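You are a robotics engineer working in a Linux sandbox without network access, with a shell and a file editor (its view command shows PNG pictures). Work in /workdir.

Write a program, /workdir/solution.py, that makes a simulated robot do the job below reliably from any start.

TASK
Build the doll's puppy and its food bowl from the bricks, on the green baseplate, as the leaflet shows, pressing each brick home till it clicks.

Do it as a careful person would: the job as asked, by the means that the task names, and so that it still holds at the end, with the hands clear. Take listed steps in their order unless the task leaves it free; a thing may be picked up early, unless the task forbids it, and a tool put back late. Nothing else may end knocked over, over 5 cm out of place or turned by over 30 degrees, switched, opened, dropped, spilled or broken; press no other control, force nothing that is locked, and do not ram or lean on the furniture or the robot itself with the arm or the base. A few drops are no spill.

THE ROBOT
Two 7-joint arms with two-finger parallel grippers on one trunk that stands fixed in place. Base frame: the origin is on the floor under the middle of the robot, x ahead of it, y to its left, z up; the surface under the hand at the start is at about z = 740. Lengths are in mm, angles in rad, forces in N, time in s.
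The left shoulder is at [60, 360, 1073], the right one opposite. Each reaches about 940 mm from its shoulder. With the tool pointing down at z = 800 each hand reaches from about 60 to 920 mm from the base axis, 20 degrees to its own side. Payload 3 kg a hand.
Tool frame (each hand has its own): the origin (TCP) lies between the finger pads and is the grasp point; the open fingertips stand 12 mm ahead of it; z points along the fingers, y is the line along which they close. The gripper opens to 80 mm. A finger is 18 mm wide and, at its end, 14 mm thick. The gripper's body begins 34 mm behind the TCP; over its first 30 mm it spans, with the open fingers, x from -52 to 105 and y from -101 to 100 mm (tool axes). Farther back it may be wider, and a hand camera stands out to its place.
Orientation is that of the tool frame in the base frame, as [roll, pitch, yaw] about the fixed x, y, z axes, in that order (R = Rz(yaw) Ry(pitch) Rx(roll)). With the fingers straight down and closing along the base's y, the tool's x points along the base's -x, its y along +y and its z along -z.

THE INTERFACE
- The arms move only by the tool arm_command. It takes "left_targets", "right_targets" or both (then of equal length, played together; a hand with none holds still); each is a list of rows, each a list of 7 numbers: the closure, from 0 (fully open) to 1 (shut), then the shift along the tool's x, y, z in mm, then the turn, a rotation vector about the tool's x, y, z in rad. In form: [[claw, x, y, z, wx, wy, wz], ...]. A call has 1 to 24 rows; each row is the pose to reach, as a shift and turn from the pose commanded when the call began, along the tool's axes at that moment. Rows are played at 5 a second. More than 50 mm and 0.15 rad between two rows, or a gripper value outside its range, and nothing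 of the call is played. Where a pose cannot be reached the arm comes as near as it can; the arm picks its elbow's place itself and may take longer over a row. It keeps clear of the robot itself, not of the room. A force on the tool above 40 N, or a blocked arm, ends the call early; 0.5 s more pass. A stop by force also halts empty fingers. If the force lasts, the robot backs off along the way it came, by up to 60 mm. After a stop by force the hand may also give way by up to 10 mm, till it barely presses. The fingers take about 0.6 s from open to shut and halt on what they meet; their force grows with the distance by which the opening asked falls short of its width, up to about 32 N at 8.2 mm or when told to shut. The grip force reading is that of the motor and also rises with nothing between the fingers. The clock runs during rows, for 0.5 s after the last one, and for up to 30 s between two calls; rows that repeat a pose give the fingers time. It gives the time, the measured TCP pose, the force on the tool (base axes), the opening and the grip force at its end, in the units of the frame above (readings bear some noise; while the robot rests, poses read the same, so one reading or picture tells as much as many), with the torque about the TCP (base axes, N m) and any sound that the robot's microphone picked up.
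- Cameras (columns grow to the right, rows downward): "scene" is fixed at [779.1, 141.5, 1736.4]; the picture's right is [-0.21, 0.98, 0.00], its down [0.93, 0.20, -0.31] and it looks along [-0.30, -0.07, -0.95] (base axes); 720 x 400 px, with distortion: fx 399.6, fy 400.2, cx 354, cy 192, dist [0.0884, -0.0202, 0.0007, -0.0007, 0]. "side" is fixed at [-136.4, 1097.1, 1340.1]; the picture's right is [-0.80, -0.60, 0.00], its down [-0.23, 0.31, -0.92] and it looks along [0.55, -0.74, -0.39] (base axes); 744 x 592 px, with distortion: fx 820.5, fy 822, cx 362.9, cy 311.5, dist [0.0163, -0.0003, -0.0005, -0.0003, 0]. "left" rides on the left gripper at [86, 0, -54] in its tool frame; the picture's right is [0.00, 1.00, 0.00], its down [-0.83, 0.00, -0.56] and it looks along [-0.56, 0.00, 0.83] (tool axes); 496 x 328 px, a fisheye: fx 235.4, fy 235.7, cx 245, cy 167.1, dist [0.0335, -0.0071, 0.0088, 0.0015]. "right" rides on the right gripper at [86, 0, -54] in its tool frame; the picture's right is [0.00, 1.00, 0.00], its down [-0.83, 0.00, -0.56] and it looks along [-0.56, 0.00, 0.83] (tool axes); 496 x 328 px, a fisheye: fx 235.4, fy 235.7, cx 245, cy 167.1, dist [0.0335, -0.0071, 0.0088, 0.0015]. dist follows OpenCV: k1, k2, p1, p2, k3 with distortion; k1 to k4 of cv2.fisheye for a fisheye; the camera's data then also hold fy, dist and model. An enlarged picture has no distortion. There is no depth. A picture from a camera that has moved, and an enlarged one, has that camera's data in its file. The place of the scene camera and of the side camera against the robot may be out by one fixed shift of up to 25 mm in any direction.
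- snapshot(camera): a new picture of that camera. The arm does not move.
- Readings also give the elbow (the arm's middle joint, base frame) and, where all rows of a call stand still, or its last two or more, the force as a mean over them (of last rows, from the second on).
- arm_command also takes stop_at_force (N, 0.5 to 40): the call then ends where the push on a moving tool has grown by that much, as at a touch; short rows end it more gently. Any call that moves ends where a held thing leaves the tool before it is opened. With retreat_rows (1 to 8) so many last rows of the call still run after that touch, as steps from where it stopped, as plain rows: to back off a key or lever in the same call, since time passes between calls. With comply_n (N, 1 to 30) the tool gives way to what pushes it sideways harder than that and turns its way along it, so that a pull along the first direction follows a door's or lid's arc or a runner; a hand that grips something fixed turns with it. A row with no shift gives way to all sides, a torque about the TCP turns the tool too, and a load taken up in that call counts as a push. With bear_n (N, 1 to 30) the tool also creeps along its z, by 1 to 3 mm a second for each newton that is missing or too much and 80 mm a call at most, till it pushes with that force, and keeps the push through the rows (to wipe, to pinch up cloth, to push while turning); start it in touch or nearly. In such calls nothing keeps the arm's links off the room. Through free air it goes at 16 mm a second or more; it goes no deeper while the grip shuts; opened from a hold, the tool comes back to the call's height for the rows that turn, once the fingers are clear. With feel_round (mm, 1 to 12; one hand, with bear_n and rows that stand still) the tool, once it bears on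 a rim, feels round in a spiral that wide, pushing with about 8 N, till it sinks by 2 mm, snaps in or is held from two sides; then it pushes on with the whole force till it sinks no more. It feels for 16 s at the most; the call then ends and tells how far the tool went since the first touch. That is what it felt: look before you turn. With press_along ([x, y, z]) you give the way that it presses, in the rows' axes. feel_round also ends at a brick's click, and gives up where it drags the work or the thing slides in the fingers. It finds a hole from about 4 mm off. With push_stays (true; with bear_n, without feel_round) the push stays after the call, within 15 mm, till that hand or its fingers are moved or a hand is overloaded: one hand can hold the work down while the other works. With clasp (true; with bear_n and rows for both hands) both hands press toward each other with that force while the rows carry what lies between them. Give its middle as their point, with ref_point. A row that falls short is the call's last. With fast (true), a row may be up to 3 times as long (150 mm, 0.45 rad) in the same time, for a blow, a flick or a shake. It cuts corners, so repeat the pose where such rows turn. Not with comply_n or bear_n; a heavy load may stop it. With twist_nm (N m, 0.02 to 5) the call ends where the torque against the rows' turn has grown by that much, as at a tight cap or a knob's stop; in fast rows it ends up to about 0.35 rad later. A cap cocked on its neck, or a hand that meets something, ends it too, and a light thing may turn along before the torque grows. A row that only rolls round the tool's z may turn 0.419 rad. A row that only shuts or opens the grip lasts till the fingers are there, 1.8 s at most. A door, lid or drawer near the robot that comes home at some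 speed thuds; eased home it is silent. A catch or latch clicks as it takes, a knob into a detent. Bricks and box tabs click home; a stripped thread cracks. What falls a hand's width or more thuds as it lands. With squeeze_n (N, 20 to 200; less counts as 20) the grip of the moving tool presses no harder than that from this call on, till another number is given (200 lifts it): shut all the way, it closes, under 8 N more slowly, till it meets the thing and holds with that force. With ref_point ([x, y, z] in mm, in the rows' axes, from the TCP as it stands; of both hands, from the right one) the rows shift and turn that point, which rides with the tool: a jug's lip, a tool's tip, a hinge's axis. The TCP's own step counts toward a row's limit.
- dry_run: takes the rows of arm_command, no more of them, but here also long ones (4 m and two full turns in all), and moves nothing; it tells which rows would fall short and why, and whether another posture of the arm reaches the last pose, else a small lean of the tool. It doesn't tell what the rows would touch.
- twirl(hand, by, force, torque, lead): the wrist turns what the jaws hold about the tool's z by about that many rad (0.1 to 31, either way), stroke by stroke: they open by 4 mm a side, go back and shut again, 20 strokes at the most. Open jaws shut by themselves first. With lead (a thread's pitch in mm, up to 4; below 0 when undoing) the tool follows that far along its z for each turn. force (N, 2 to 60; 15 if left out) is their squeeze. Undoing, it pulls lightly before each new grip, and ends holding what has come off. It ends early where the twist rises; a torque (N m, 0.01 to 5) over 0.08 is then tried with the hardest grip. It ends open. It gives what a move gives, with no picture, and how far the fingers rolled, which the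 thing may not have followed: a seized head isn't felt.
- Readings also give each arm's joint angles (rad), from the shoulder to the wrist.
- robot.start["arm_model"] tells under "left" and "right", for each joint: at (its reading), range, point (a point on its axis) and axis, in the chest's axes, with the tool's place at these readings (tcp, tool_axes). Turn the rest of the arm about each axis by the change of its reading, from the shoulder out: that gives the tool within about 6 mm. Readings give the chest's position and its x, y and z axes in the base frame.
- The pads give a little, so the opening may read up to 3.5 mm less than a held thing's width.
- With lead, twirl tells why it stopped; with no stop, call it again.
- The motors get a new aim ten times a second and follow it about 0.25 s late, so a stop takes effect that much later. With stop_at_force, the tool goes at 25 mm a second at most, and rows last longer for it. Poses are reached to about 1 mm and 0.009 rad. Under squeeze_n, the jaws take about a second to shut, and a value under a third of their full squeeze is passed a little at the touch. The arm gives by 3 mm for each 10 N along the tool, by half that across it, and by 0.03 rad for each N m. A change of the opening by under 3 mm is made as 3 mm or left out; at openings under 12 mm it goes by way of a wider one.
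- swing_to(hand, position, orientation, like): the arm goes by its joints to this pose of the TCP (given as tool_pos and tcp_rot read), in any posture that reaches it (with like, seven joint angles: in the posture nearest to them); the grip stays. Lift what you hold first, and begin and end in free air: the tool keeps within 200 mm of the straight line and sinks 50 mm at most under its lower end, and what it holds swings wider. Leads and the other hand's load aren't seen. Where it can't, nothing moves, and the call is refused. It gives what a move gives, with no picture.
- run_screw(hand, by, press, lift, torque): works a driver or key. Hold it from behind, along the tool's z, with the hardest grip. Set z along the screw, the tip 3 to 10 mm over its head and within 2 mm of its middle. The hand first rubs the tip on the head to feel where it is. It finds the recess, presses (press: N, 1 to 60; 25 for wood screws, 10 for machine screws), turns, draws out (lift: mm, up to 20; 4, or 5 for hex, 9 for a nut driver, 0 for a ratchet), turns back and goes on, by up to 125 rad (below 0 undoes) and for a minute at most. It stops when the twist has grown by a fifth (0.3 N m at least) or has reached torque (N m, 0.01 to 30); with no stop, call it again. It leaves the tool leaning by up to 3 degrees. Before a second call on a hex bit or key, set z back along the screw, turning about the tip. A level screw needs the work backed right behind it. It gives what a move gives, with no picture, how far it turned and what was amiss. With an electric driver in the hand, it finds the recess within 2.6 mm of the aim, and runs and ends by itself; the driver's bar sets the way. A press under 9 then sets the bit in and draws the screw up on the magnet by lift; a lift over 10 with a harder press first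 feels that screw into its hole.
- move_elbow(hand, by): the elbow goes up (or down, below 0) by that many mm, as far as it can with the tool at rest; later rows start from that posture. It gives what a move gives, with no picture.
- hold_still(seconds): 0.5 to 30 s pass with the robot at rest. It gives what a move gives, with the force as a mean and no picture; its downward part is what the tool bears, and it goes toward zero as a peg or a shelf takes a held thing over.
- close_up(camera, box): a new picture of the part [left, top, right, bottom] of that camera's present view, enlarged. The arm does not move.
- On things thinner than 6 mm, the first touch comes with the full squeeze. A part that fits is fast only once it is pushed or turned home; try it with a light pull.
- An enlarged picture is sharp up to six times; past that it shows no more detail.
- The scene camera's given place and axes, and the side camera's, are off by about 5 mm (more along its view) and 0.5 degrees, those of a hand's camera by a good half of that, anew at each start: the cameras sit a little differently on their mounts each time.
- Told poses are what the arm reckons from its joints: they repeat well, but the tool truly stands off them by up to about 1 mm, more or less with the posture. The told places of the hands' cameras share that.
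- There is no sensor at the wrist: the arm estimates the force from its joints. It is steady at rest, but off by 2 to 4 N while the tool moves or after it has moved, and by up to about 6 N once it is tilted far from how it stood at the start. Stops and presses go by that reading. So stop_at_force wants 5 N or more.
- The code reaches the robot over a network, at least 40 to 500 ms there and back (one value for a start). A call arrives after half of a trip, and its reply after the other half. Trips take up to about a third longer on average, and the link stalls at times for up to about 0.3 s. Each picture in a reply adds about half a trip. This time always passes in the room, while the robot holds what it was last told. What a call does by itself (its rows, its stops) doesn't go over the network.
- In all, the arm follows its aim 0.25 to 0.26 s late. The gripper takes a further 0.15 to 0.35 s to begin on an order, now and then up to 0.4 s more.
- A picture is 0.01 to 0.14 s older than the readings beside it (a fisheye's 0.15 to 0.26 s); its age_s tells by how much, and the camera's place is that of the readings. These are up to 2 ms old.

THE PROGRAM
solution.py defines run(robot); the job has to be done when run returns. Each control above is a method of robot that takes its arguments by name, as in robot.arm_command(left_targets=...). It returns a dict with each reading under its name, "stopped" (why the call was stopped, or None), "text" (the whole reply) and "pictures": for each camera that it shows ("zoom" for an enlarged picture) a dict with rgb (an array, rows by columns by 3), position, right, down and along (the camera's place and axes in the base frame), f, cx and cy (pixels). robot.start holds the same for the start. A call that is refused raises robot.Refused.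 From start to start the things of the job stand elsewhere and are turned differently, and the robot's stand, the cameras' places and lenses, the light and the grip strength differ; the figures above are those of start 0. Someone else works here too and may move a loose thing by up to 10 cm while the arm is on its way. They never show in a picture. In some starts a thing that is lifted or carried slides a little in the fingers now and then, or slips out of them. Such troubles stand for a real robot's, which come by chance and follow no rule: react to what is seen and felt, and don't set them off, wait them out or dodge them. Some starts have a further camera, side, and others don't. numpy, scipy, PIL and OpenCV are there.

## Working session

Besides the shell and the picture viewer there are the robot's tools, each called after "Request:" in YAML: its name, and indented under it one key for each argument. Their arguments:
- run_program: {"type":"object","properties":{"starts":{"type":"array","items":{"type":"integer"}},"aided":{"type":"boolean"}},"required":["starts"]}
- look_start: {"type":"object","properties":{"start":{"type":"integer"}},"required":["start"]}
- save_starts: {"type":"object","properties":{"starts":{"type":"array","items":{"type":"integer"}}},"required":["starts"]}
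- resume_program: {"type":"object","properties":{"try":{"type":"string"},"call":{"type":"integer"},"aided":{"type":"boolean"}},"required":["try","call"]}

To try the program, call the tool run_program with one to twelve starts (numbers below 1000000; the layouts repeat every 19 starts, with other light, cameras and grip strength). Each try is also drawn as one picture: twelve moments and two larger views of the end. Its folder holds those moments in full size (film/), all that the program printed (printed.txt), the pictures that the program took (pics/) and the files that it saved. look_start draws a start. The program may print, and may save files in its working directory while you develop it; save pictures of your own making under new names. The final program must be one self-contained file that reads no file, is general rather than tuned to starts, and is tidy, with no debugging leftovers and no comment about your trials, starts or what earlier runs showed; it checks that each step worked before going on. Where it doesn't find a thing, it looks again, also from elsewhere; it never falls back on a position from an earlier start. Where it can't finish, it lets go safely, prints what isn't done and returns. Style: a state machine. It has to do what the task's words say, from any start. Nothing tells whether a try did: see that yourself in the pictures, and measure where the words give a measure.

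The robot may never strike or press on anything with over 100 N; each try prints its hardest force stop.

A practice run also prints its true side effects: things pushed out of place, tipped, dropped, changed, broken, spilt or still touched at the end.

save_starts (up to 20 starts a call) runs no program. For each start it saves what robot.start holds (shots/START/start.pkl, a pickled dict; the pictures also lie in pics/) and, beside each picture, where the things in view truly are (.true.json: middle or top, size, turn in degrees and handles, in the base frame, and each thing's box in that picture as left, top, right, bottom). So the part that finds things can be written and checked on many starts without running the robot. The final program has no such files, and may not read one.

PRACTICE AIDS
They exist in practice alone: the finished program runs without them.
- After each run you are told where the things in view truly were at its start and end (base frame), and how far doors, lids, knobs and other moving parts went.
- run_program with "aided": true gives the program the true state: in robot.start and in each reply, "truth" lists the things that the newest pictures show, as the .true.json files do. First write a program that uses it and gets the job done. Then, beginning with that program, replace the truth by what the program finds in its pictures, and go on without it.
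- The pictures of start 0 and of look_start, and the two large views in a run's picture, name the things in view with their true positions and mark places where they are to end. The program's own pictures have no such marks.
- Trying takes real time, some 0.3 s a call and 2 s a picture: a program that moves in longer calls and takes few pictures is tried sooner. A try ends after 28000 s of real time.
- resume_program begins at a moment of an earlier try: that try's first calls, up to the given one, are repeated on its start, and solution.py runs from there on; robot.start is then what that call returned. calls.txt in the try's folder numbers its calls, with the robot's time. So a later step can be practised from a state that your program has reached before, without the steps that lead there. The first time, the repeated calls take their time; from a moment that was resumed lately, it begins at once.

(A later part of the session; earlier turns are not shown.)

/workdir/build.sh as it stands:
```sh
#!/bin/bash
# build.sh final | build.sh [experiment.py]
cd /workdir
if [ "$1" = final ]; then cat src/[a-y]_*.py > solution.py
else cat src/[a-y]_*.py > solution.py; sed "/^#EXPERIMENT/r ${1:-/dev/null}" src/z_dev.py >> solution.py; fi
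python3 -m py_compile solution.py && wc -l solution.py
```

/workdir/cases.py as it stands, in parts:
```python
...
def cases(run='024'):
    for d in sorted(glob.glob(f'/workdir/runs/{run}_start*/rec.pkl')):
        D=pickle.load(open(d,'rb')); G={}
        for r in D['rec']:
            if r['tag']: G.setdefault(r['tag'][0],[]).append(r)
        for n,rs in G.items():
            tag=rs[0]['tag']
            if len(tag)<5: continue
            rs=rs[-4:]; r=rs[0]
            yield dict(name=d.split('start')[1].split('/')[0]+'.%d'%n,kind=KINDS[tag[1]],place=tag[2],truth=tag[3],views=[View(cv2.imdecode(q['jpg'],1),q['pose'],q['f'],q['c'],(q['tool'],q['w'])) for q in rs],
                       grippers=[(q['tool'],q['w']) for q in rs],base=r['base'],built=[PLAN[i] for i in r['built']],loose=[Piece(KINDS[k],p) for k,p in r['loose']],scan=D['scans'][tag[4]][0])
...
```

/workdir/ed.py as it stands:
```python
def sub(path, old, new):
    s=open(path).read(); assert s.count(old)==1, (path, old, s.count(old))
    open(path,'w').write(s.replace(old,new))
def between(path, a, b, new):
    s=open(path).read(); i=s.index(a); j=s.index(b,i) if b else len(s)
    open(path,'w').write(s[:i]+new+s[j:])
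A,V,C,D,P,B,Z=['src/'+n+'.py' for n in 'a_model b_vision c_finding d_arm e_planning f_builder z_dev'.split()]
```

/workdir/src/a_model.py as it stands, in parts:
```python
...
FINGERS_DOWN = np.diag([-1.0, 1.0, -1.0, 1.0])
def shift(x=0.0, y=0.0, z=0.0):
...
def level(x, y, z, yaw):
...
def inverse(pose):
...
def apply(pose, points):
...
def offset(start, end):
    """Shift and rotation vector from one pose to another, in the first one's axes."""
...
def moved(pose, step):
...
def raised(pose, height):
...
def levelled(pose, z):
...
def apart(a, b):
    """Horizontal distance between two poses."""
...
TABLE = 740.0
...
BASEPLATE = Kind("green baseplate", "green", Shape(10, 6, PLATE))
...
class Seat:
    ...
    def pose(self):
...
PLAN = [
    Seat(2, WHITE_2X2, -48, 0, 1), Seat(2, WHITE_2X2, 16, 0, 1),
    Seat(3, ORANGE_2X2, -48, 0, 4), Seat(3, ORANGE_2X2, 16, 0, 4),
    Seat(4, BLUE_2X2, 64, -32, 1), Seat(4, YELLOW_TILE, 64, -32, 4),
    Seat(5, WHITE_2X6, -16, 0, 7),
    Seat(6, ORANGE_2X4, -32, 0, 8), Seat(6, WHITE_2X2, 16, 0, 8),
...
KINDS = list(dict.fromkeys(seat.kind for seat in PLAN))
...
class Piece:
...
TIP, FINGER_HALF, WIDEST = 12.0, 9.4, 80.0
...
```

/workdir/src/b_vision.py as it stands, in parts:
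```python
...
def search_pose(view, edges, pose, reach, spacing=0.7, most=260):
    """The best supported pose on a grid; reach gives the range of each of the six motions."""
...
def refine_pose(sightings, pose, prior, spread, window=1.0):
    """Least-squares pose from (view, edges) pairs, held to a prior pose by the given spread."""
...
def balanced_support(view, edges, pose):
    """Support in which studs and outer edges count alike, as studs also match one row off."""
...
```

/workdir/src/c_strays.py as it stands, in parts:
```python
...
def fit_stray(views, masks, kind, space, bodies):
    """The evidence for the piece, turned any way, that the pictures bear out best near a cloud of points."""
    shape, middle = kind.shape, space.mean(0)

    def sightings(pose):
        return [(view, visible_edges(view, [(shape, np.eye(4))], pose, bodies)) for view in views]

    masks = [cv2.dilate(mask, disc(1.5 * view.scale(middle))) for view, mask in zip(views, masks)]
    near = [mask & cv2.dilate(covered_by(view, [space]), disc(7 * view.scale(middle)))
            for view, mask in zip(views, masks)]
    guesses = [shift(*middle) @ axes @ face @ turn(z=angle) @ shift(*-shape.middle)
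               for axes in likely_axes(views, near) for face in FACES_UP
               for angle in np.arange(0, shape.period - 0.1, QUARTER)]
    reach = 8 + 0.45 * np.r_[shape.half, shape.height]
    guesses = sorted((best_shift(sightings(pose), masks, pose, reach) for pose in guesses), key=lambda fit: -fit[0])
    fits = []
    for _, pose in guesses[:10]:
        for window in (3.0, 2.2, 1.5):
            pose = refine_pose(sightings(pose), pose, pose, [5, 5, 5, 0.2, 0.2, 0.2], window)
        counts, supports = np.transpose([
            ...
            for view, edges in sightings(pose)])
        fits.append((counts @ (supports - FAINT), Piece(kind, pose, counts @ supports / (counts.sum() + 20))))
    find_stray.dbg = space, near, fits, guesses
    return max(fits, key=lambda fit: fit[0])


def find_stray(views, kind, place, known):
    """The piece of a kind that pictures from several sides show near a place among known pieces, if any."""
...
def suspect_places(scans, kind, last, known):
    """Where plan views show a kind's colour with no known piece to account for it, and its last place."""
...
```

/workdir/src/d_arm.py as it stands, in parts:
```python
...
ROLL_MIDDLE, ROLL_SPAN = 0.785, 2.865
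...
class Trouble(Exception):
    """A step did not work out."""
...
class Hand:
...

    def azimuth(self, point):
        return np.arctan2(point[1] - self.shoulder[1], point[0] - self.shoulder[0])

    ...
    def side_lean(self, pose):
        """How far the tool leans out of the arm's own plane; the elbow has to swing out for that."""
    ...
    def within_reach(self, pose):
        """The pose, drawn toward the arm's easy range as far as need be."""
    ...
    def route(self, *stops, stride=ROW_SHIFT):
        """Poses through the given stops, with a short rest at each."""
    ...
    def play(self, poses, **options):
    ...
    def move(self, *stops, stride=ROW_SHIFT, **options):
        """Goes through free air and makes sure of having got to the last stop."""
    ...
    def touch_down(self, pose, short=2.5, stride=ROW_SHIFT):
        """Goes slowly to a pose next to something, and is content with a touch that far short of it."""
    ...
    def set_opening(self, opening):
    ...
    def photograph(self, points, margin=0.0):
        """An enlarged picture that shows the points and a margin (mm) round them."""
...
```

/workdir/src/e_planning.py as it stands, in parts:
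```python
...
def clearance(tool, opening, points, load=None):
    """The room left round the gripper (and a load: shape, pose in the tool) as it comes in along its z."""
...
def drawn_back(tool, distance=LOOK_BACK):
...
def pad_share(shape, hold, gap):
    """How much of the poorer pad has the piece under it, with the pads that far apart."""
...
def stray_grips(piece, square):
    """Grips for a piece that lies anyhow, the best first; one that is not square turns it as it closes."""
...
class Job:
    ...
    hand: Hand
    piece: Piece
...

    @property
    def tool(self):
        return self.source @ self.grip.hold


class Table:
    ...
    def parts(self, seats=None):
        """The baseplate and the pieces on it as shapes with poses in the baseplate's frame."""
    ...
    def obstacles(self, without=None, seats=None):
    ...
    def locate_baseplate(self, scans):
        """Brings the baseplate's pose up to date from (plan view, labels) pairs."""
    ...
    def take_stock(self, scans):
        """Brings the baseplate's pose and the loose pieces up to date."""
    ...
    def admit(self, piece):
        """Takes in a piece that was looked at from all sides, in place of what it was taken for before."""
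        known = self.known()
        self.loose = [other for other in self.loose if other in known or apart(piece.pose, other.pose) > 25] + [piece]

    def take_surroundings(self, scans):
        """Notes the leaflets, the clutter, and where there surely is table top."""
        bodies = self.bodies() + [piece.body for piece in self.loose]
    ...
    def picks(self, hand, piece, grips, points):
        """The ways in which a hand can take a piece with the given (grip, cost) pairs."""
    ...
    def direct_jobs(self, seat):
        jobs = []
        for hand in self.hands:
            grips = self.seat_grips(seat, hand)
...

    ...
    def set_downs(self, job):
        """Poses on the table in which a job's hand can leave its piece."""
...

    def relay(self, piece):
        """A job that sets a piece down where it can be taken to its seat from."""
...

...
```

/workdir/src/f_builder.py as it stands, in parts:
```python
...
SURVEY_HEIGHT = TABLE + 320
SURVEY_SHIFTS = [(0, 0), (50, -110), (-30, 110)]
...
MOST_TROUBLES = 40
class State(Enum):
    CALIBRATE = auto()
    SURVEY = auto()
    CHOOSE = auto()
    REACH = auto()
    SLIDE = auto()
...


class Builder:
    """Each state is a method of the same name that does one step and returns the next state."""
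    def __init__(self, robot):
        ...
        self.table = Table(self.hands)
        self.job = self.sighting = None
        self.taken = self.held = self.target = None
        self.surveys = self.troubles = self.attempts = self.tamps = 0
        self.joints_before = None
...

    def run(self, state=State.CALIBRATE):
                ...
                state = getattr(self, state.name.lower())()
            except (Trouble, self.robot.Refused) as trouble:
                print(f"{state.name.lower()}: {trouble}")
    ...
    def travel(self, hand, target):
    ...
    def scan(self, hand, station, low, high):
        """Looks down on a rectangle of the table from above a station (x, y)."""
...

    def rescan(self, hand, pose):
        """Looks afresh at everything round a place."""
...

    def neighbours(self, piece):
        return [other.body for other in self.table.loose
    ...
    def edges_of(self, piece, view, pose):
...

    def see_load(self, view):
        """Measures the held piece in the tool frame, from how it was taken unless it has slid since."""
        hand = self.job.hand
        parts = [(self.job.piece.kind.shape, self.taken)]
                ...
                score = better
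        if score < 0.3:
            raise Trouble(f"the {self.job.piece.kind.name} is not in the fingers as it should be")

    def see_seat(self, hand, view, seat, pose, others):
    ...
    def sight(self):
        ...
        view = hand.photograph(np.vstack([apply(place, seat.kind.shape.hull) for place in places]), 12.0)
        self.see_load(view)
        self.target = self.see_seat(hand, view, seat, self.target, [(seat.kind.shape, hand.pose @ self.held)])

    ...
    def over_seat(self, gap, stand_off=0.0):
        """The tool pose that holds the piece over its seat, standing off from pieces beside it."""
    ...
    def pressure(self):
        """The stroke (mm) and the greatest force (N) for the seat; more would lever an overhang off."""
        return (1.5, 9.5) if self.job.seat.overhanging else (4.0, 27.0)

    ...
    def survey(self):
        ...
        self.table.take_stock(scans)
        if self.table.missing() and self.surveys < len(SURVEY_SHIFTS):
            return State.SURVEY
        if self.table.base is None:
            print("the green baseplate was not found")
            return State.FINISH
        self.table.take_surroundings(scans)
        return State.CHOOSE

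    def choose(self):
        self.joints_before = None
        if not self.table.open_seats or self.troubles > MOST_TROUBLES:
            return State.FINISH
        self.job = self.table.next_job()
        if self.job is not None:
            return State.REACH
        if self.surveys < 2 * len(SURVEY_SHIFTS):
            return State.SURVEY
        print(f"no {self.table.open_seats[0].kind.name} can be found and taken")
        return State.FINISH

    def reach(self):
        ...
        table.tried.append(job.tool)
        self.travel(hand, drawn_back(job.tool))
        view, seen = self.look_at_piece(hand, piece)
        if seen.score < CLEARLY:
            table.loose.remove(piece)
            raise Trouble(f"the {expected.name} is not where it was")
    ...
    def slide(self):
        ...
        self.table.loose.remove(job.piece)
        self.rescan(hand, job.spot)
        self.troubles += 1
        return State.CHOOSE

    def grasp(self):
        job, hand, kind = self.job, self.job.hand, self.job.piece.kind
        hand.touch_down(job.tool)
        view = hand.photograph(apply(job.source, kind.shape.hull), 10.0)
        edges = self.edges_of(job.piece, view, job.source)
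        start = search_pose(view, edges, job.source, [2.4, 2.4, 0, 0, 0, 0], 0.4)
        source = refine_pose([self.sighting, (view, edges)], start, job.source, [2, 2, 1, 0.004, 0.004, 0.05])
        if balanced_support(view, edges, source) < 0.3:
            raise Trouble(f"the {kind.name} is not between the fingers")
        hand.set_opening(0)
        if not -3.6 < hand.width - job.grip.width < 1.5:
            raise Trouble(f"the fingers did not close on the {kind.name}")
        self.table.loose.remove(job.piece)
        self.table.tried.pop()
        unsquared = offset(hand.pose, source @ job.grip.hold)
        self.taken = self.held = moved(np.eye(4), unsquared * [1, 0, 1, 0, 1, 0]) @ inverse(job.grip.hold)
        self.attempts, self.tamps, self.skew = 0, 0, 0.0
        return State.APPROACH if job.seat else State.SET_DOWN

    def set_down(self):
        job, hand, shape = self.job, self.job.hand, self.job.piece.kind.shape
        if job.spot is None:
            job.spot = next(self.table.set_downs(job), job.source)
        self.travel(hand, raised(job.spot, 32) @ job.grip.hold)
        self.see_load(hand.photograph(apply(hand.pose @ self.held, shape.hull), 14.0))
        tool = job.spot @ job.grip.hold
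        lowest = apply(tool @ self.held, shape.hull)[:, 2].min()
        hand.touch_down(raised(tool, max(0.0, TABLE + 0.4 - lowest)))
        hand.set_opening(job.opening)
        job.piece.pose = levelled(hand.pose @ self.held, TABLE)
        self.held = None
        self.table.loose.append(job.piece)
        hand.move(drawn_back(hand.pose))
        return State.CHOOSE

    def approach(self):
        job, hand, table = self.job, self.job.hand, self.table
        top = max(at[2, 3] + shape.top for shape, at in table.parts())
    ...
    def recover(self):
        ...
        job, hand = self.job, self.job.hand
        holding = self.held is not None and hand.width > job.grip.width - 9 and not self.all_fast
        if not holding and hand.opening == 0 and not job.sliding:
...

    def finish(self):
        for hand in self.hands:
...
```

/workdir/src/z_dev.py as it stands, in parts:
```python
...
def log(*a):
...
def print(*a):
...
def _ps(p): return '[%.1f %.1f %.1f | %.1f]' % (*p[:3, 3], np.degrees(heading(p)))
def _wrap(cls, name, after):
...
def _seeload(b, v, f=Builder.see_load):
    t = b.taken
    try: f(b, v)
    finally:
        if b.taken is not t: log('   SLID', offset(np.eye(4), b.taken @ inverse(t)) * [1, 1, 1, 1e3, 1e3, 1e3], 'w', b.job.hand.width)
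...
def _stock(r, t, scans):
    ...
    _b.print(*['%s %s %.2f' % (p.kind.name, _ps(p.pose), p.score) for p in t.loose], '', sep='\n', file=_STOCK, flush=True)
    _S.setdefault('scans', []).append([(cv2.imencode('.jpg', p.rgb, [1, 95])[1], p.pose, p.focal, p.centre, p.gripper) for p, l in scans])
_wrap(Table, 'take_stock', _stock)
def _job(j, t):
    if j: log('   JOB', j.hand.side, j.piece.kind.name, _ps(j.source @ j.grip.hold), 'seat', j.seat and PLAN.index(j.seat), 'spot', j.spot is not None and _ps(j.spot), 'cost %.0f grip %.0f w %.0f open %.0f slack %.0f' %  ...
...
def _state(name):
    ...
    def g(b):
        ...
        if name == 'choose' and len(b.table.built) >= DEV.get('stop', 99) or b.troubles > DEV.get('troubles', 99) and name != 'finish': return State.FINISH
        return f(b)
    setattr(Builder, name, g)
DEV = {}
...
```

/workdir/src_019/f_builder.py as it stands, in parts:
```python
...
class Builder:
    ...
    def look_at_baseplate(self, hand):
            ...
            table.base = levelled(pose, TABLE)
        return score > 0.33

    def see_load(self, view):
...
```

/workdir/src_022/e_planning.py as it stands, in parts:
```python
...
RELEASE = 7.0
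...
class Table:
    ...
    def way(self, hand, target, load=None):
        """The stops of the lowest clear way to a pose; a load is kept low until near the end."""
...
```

```bash
cd /workdir && cat > /tmp/e.py <<'EOF'
import sys; sys.path.insert(0,'/workdir')
from ed import *
S='src/c_strays.py'
sub(S,"    find_stray.dbg = space, near, fits, guesses\n","")
sub(P,'''        self.loose = [other for other in self.loose if other in known or apart(piece.pose, other.pose) > 25] + [piece]
''','''        self.loose = [other for other in self.loose if other in known or apart(piece.pose, other.pose) > 25] + [piece]
        distance = np.linalg.norm(self.clutter[:, :2] - piece.pose[:2, 3], axis=1)
        self.clutter = self.clutter[distance > np.linalg.norm(piece.kind.shape.half) + 20]
''')
between(P,'''            jobs = []
            for grip in stray_grips(piece, square):''','''    def relay(''','''            jobs = (job for grip in stray_grips(piece, square) for hand in self.hands
                    for job in self.picks(hand, piece, [(grip, grip.cost)], points))
            for count in (30, 60):
                for job in sorted(islice(jobs, count), key=lambda job: job.cost):
                    job.spot = next(self.set_downs(job), None)
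                    if job.spot is not None:
                        return job
        return None

''')
sub(B,"    SURVEY = auto()\n","    SURVEY = auto()\n    HUNT = auto()\n")
sub(B,"        self.job = self.sighting = None\n","        self.job = self.sighting = None\n        self.suspects = []\n")
between(B,'''            except (Trouble, self.robot.Refused) as trouble:''','''    @property
    def joints(''','''            except Exception as trouble:
                print(f"{state.name.lower()}: {trouble}")
                self.troubles += 1
                hopeless = self.troubles > MOST_TROUBLES + 3
                state = State.DONE if state is State.FINISH else State.FINISH if hopeless else State.RECOVER

''')
between(B,'''    def rescan(''','''    def neighbours(''','''    def scan_round(self, hand, pose):
        centre = pose[:2, 3]
        station = centre + [-90, 0] + SURVEY_SHIFTS[self.troubles % len(SURVEY_SHIFTS)]
        return [self.scan(hand, station, centre - 210, centre + 210)]

    def look_round(self, place):
        """Pictures of a place and of what may lie over it, from several sides."""
        hand = min(self.hands, key=lambda hand: np.linalg.norm(place - hand.shoulder))
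        points = self.table.obstacles()
        top = points[np.linalg.norm(points[:, :2] - place[:2], axis=1) < 70, 2].max(initial=TABLE)
        views = []
        for angle in np.array([-2.1, -0.7, 0.7, 2.1]) + 0.3 * (self.troubles % 3 - 1):
            yaw = hand.azimuth(place) - hand.sign * ROLL_MIDDLE + angle
            for height in max(top + 55, TABLE + 110) + np.arange(0, 90, 30):
                tool = hand.within_reach(level(*place[:2], height, yaw) @ FINGERS_DOWN @ shift(x=25))
                if clearance(tool, WIDEST, points) > 20:
                    self.travel(hand, tool)
                    views.append(hand.photograph(np.array([[*place[:2], TABLE], [*place[:2], top]]), 85.0))
                    break
        return views

    def suspect(self, scans, kinds, last):
        """Notes where pieces of these kinds may lie, going by plan views and by the pose where they were last."""
        known = self.table.known()
        self.suspects = [(kind, place) for kind in kinds for place in suspect_places(scans, kind, last[:3, 3], known)]

    def next_search(self):
        """The state that follows a search, going by what is still missing."""
        missing = self.table.missing()
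        self.suspects = [(kind, place) for kind, place in self.suspects if kind in missing]
        if self.suspects:
            return State.HUNT
        return State.SURVEY if missing and self.surveys < len(SURVEY_SHIFTS) else State.CHOOSE

''')
between(B,'''        if self.table.missing() and self.surveys < len(SURVEY_SHIFTS):
            return State.SURVEY
        if self.table.base is None:''','''    def choose(''','''        if self.table.base is None:
            print("the green baseplate was not found")
            return State.SURVEY if self.surveys < 2 * len(SURVEY_SHIFTS) else State.FINISH
        self.table.take_surroundings(scans)
        if self.surveys > 1:
            self.suspect(scans, self.table.missing(), self.table.base)
        return self.next_search()

    def hunt(self):
        """Looks closely at a place where a missing piece may lie, in whatever pose."""
        kind, place = self.suspects.pop(0)
        views = self.look_round(place)
        piece = find_stray(views, kind, place, self.table.known()) if len(views) > 1 else None
        if piece is not None:
            self.table.admit(piece)
        return self.next_search()

''')
sub(B,'''        self.travel(hand, drawn_back(job.tool))
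        view, seen''','''        self.travel(hand, drawn_back(job.tool))
        if piece.astray:
            return State.GRASP
        view, seen''')
sub(B,"        self.rescan(hand, job.spot)\n        self.troubles += 1\n        return State.CHOOSE\n","        self.table.take_stock(self.scan_round(hand, job.spot))\n        self.troubles += 1\n        return self.next_search()\n")
between(B,'''    def grasp(self):''','''    def approach(self):''','''    def grasp(self):
        job, hand, kind = self.job, self.job.hand, self.job.piece.kind
        self.table.loose.remove(job.piece)
        hand.touch_down(job.tool)
        source = job.source if job.piece.astray else self.see_source()
        hand.set_opening(0)
        if not (hand.holding if job.piece.astray else -3.6 < hand.width - job.grip.width < 1.5):
            raise Trouble(f"the fingers did not close on the {kind.name}")
        self.table.tried.pop()
        unsquared = offset(hand.pose, source @ job.grip.hold)
        self.taken = self.held = moved(np.eye(4), unsquared * [1, 0, 1, 0, 1, 0]) @ inverse(job.grip.hold)
        self.attempts, self.tamps, self.skew = 0, 0, 0.0
        if job.piece.astray:
            hand.move(raised(hand.pose, 6), drawn_back(raised(hand.pose, 6)), stop_at_force=15)
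        return State.APPROACH if job.seat else State.SET_DOWN

    def set_down(self):
        job, hand, piece = self.job, self.job.hand, self.job.piece
        if job.spot is None:
            job.spot = next(islice(self.table.set_downs(job), 5 * self.attempts, None), job.source)
        tool = job.spot @ job.grip.hold
        self.travel(hand, raised(tool, 32))
        seen = not piece.astray and self.see_load(
            hand.photograph(apply(hand.pose @ self.held, piece.kind.shape.hull), 14.0))
        tool = raised(tool, max(0.0, TABLE + 0.4 - apply(tool @ self.held, piece.kind.shape.hull)[:, 2].min()))
        hand.touch_down(tool, short=30)
        hand.set_opening(job.opening)
        pose, self.held = hand.pose @ self.held, None
        hand.move(drawn_back(hand.pose), stride=12)
        if seen and pose[2, 3] < TABLE + 3:
            self.table.loose.append(Piece(piece.kind, levelled(pose, TABLE), piece.score))
            return State.CHOOSE
        self.troubles += 1
        self.suspects = [(piece.kind, pose[:3, 3])]
        return State.HUNT

''')
sub(B,'''    def see_load(self, view):
        """Measures the held piece in the tool frame, from how it was taken unless it has slid since."""
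''','''    def see_source(self):
        """The pose of the piece that stands between the open fingers."""
        job, kind = self.job, self.job.piece.kind
        view = job.hand.photograph(apply(job.source, kind.shape.hull), 10.0)
        edges = self.edges_of(job.piece, view, job.source)
        start = search_pose(view, edges, job.source, [2.4, 2.4, 0, 0, 0, 0], 0.4)
        source = refine_pose([self.sighting, (view, edges)], start, job.source, [2, 2, 1, 0.004, 0.004, 0.05])
        if balanced_support(view, edges, source) < 0.3:
            raise Trouble(f"the {kind.name} is not between the fingers")
        return source

    def see_load(self, view):
        """Whether the held piece is seen; it is measured from how it was taken, unless it has slid since."""
''')
sub(B,'''        if score < 0.3:
            raise Trouble(f"the {self.job.piece.kind.name} is not in the fingers as it should be")
''','''        return score > 0.3
''')
sub(B,'''        self.see_load(view)
        self.target =''','''        if not self.see_load(view):
            raise Trouble(f"the {seat.kind.name} is not in the fingers as it should be")
        self.target =''')
sub(B,"(4.0, 27.0)","(4.0, 25.0)")
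between(B,'''        holding = self.held is not None and hand.width >''','''    def finish(self):''','''        holding = self.held is not None and hand.holding and not self.all_fast
        fallen = not holding and (self.held is not None or job.piece.astray)
        if not holding:
            self.held = None
            if hand.opening == 0 and hand.holding:
                hand.set_opening(hand.width + RELEASE)
        if self.all_fast and job.seat in self.table.open_seats:
            self.table.built.append(job.seat)
        self.joints_before, last = None, hand.pose
        if last[2, 3] < SURVEY_HEIGHT - 60:
            hand.move(raised(last, 35) if holding else drawn_back(raised(last, 3), 32))
        scans = self.scan_round(hand, last)
        if fallen:
            self.table.locate_baseplate(scans)
        else:
            self.table.take_stock(scans)
        if not holding:
            self.suspect(scans, [job.piece.kind], last)
            return self.next_search()
        self.attempts, job.spot = self.attempts + 1, None
        return State.APPROACH if job.seat and self.attempts < 4 else State.SET_DOWN

''')
sub(D,'''    def azimuth(self, point):''','''    @property
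    def holding(self):
        return self.opening == 0 and self.width > 3

    def azimuth(self, point):''')
sub(B,"            if hand.opening == 0 and hand.holding:\n","            if hand.holding:\n")
sub(Z,"    try: f(b, v)\n","    try: return f(b, v)\n")
sub(Z,"        return f(b)\n    setattr(Builder","""        try: return f(b)
        except Exception as e:
            if not isinstance(e, Trouble): log(_tb.format_exc()); _b.print('EXC', _tb.format_exc()[-400:])
            raise
    setattr(Builder""")
sub(Z,"def _job(j, t):","""def _tilt(p): return np.degrees(np.arccos(np.clip(p[2, 2], -1, 1)))
def _stray(p, views, kind, place, known):
    m = 'HUNT %s at %s pics %d.. -> %s' % (kind.name, place[:2].round(), views[0].n, p and '%s tilt %.0f score %.2f' % (_ps(p.pose), _tilt(p.pose), p.score))
    log('  ', m); _b.print('%.0f' % _S['t'], m)
    _REC[views[0].n]['hunt'] = (KINDS.index(kind), place, [((KINDS + [BASEPLATE]).index(k.kind), k.pose) for k in known], p and p.pose, len(views), _S['truth'])
_wrap(None, 'find_stray', _stray)
_wrap(Table, 'locate_baseplate', lambda r, t, scans: (log('   base', t.base is not None and _ps(t.base)), _S.setdefault('scans', []).append([(cv2.imencode('.jpg', p.rgb, [1, 95])[1], p.pose, p.focal, p.centre, p.gripper) for p, l in scans])))
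def _job(j, t):
    if j and j.piece.astray: log('   RESCUE tilt %.0f -> %.0f lean %.0f/%.0f side %.2f share %.2f sq %d' % (_tilt(j.source), _tilt(j.spot), 180 - _tilt(j.tool), 180 - _tilt(j.spot @ j.grip.hold), j.hand.side_lean(j.tool), pad_share(j.piece.kind.shape, j.grip.hold, 0), j.grip.square))""")
sub(Z,"    _S.setdefault('scans', []).append([(cv2.imencode('.jpg', p.rgb, [1, 95])[1], p.pose, p.focal, p.centre, p.gripper) for p, l in scans])\n_wrap(Table, 'take_stock'","_wrap(Table, 'take_stock'")
EOF
python3 /tmp/e.py && grep -n "rescan" src/*.py; OMP_NUM_THREADS=1 python3 d12.py 0 2 8 18; cat ev.py
```

```text
missing [] 20 leaflet 2356 clutter 3040 [515.03  -0.63]
r0:c34/g0 1.6s r1:c35/g0 l2:c39/g0 1.8s r3:c43/g0 1.5s l4:c48/g0 r5:c45/g0 l6:c47/g0 r7:c39/g0 l8:c39/g0 l9:c42/g0 r10:c37/g0 l11:c40/g0 l12:c52/g4 l13:c42/g8 l14:c58/g4 r15:c43/g0 l16:c49/g4 l17:c75/g4 r18:c40/g0 l19:c49/g0
missing [] 20 leaflet 2294 clutter 2012 [710.95   8.  ]
r0:c60/g0 r1:c114/g35 l2:c39/g0 r3:c40/g0 l4:c53/g0 r5:c42/g0 l6:c49/g0 r7:c44/g0 l RELAY white 2x2 brick:c163/g95 l8:c40/g0 l9:c42/g0 r10:c83/g0 l11:c125/g35 l12:c39/g0 r RELAY orange 2x4 plate:c184/g84 r13:c48/g8 l14:c46/g4 r15:c46/g0 r16:c45/g4 l17:c47/g4 r18:c123/g35 l RELAY pink 2x2 plate:c155/g84 l19:c40/g0
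missing [] 20 leaflet 2325 clutter 1612 [702.32 174.  ]
l0:c38/g0 l1:c47/g0 l2:c38/g0 l3:c38/g0 l4:c47/g0 r5:c142/g70 l6:c42/g0 r RELAY orange 2x4 brick:c115/g61 l7:c40/g0 l8:c53/g0 l9:c42/g0 r10:c145/g70 l11:c38/g0 l12:c44/g0 l13:c64/g8 l RELAY black 1x2 tile:c53/g15 l14:c45/g4 l15:c124/g35 l16:c42/g4 l17:c54/g4 l18:c57/g0 l19:c36/g0
missing ['brown 1x2 brick'] 20 leaflet 1891 clutter 748 [691.39  88.42]
l0:c50/g4 r1:c45/g0 l2:c44/g0 r3:c44/g0 l4:c87/g0 l RELAY yellow 2x2 tile:c136/g53 l5:c52/g4 l6:c46/g0 l RELAY orange sloped brick:c188/g95 l7:c43/g0 r8:c47/g0 l RELAY brown 2x2 tile:c0/g0 l9:c128/g38 r10:c52/g0 l11:c47/g4 l12:c40/g0 r13:c79/g8 l14:c45/g4 r15:c45/g0 l16:c41/g4 l17:c76/g4 r18:c118/g35 l19:c48/g0
import sys,re,numpy as np
# touch statistics: one line per attempt
def vec(l): return np.array(re.findall(r'-?\d+\.?\d*',l[l.index('[')+1:l.index(']')]),float)
for run in sys.argv[1:]:
    L=open(f'runs/{run}/log.txt').read().split('\n');out=None
    for l in L:
        if 'ALIGNED' in l:
            if out: print(out)
            e=vec(l);out='%2s (%5.2f %5.2f %4.1f y%3.0f)'%(l.split('ALIGNED')[1].split()[0],*e[:3],e[5])
        elif out and 'SUNK' in l:
            e=vec(l);out+=' %.1f@%.0f%s'%(e[2],float(l.split(' F ')[1].split()[0]),'*'*int(l.split('clicks ')[1].split()[0]))
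        elif out and 'sight err' in l:
            e=vec(l);out+='=[%.1f %.1f %.1f]'%(*e[:3],)
        elif 'PRINT' in l and 'not done' not in l: print(out or '',l[:150]);out=None
        elif out and ('CHOOSE' in l or 'RECOVER' in l or ' ALIGN ' in l): print(out);out=None
```

```bash
cd /workdir && cat > x5.py <<'EOF'
DEV.update(troubles=34)
_ap=Builder.approach; _rng=None
def _a(b):
    global _rng
    T=b.table;job=b.job;h=job.hand
    if _rng is None: _rng=np.random.default_rng(int(abs(b.robot.start['left_tool_pos'][0])*10)+SEED)
    k=PLAN.index(job.seat)
    if k in _S.setdefault('done',[]) or _rng.random()>0.4 or len(_S['done'])>=7: return _ap(b)
    _S['done'].append(k)
    top=max(at[2,3]+s.top for s,at in T.parts()); gap=max(30.,top+14-job.seat.pose[2,3]); b.target=T.base@job.seat.pose
    end=b.over_seat(gap); stops=T.way(h,end,b.load); poses=h.route(*stops)
    far=[i for i,p in enumerate(poses) if apart(p,end)<_rng.choice([20,60,110,200])]
    h.play(poses[:far[0]+1]); log('DROP at',_ps(h.pose))
    h.opening=job.opening+10; h.play(poses[far[0]:far[0]+2] if _rng.random()<.5 else [h.aim]); h.set_opening(job.opening+10); h.set_opening(0)
    raise Trouble('DROP %d %s from %s'%(k,job.seat.kind.name,_ps(h.pose)))
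Builder.approach=_a; SEED=0
EOF
./build.sh x5.py
```

```text
2172 solution.py
```

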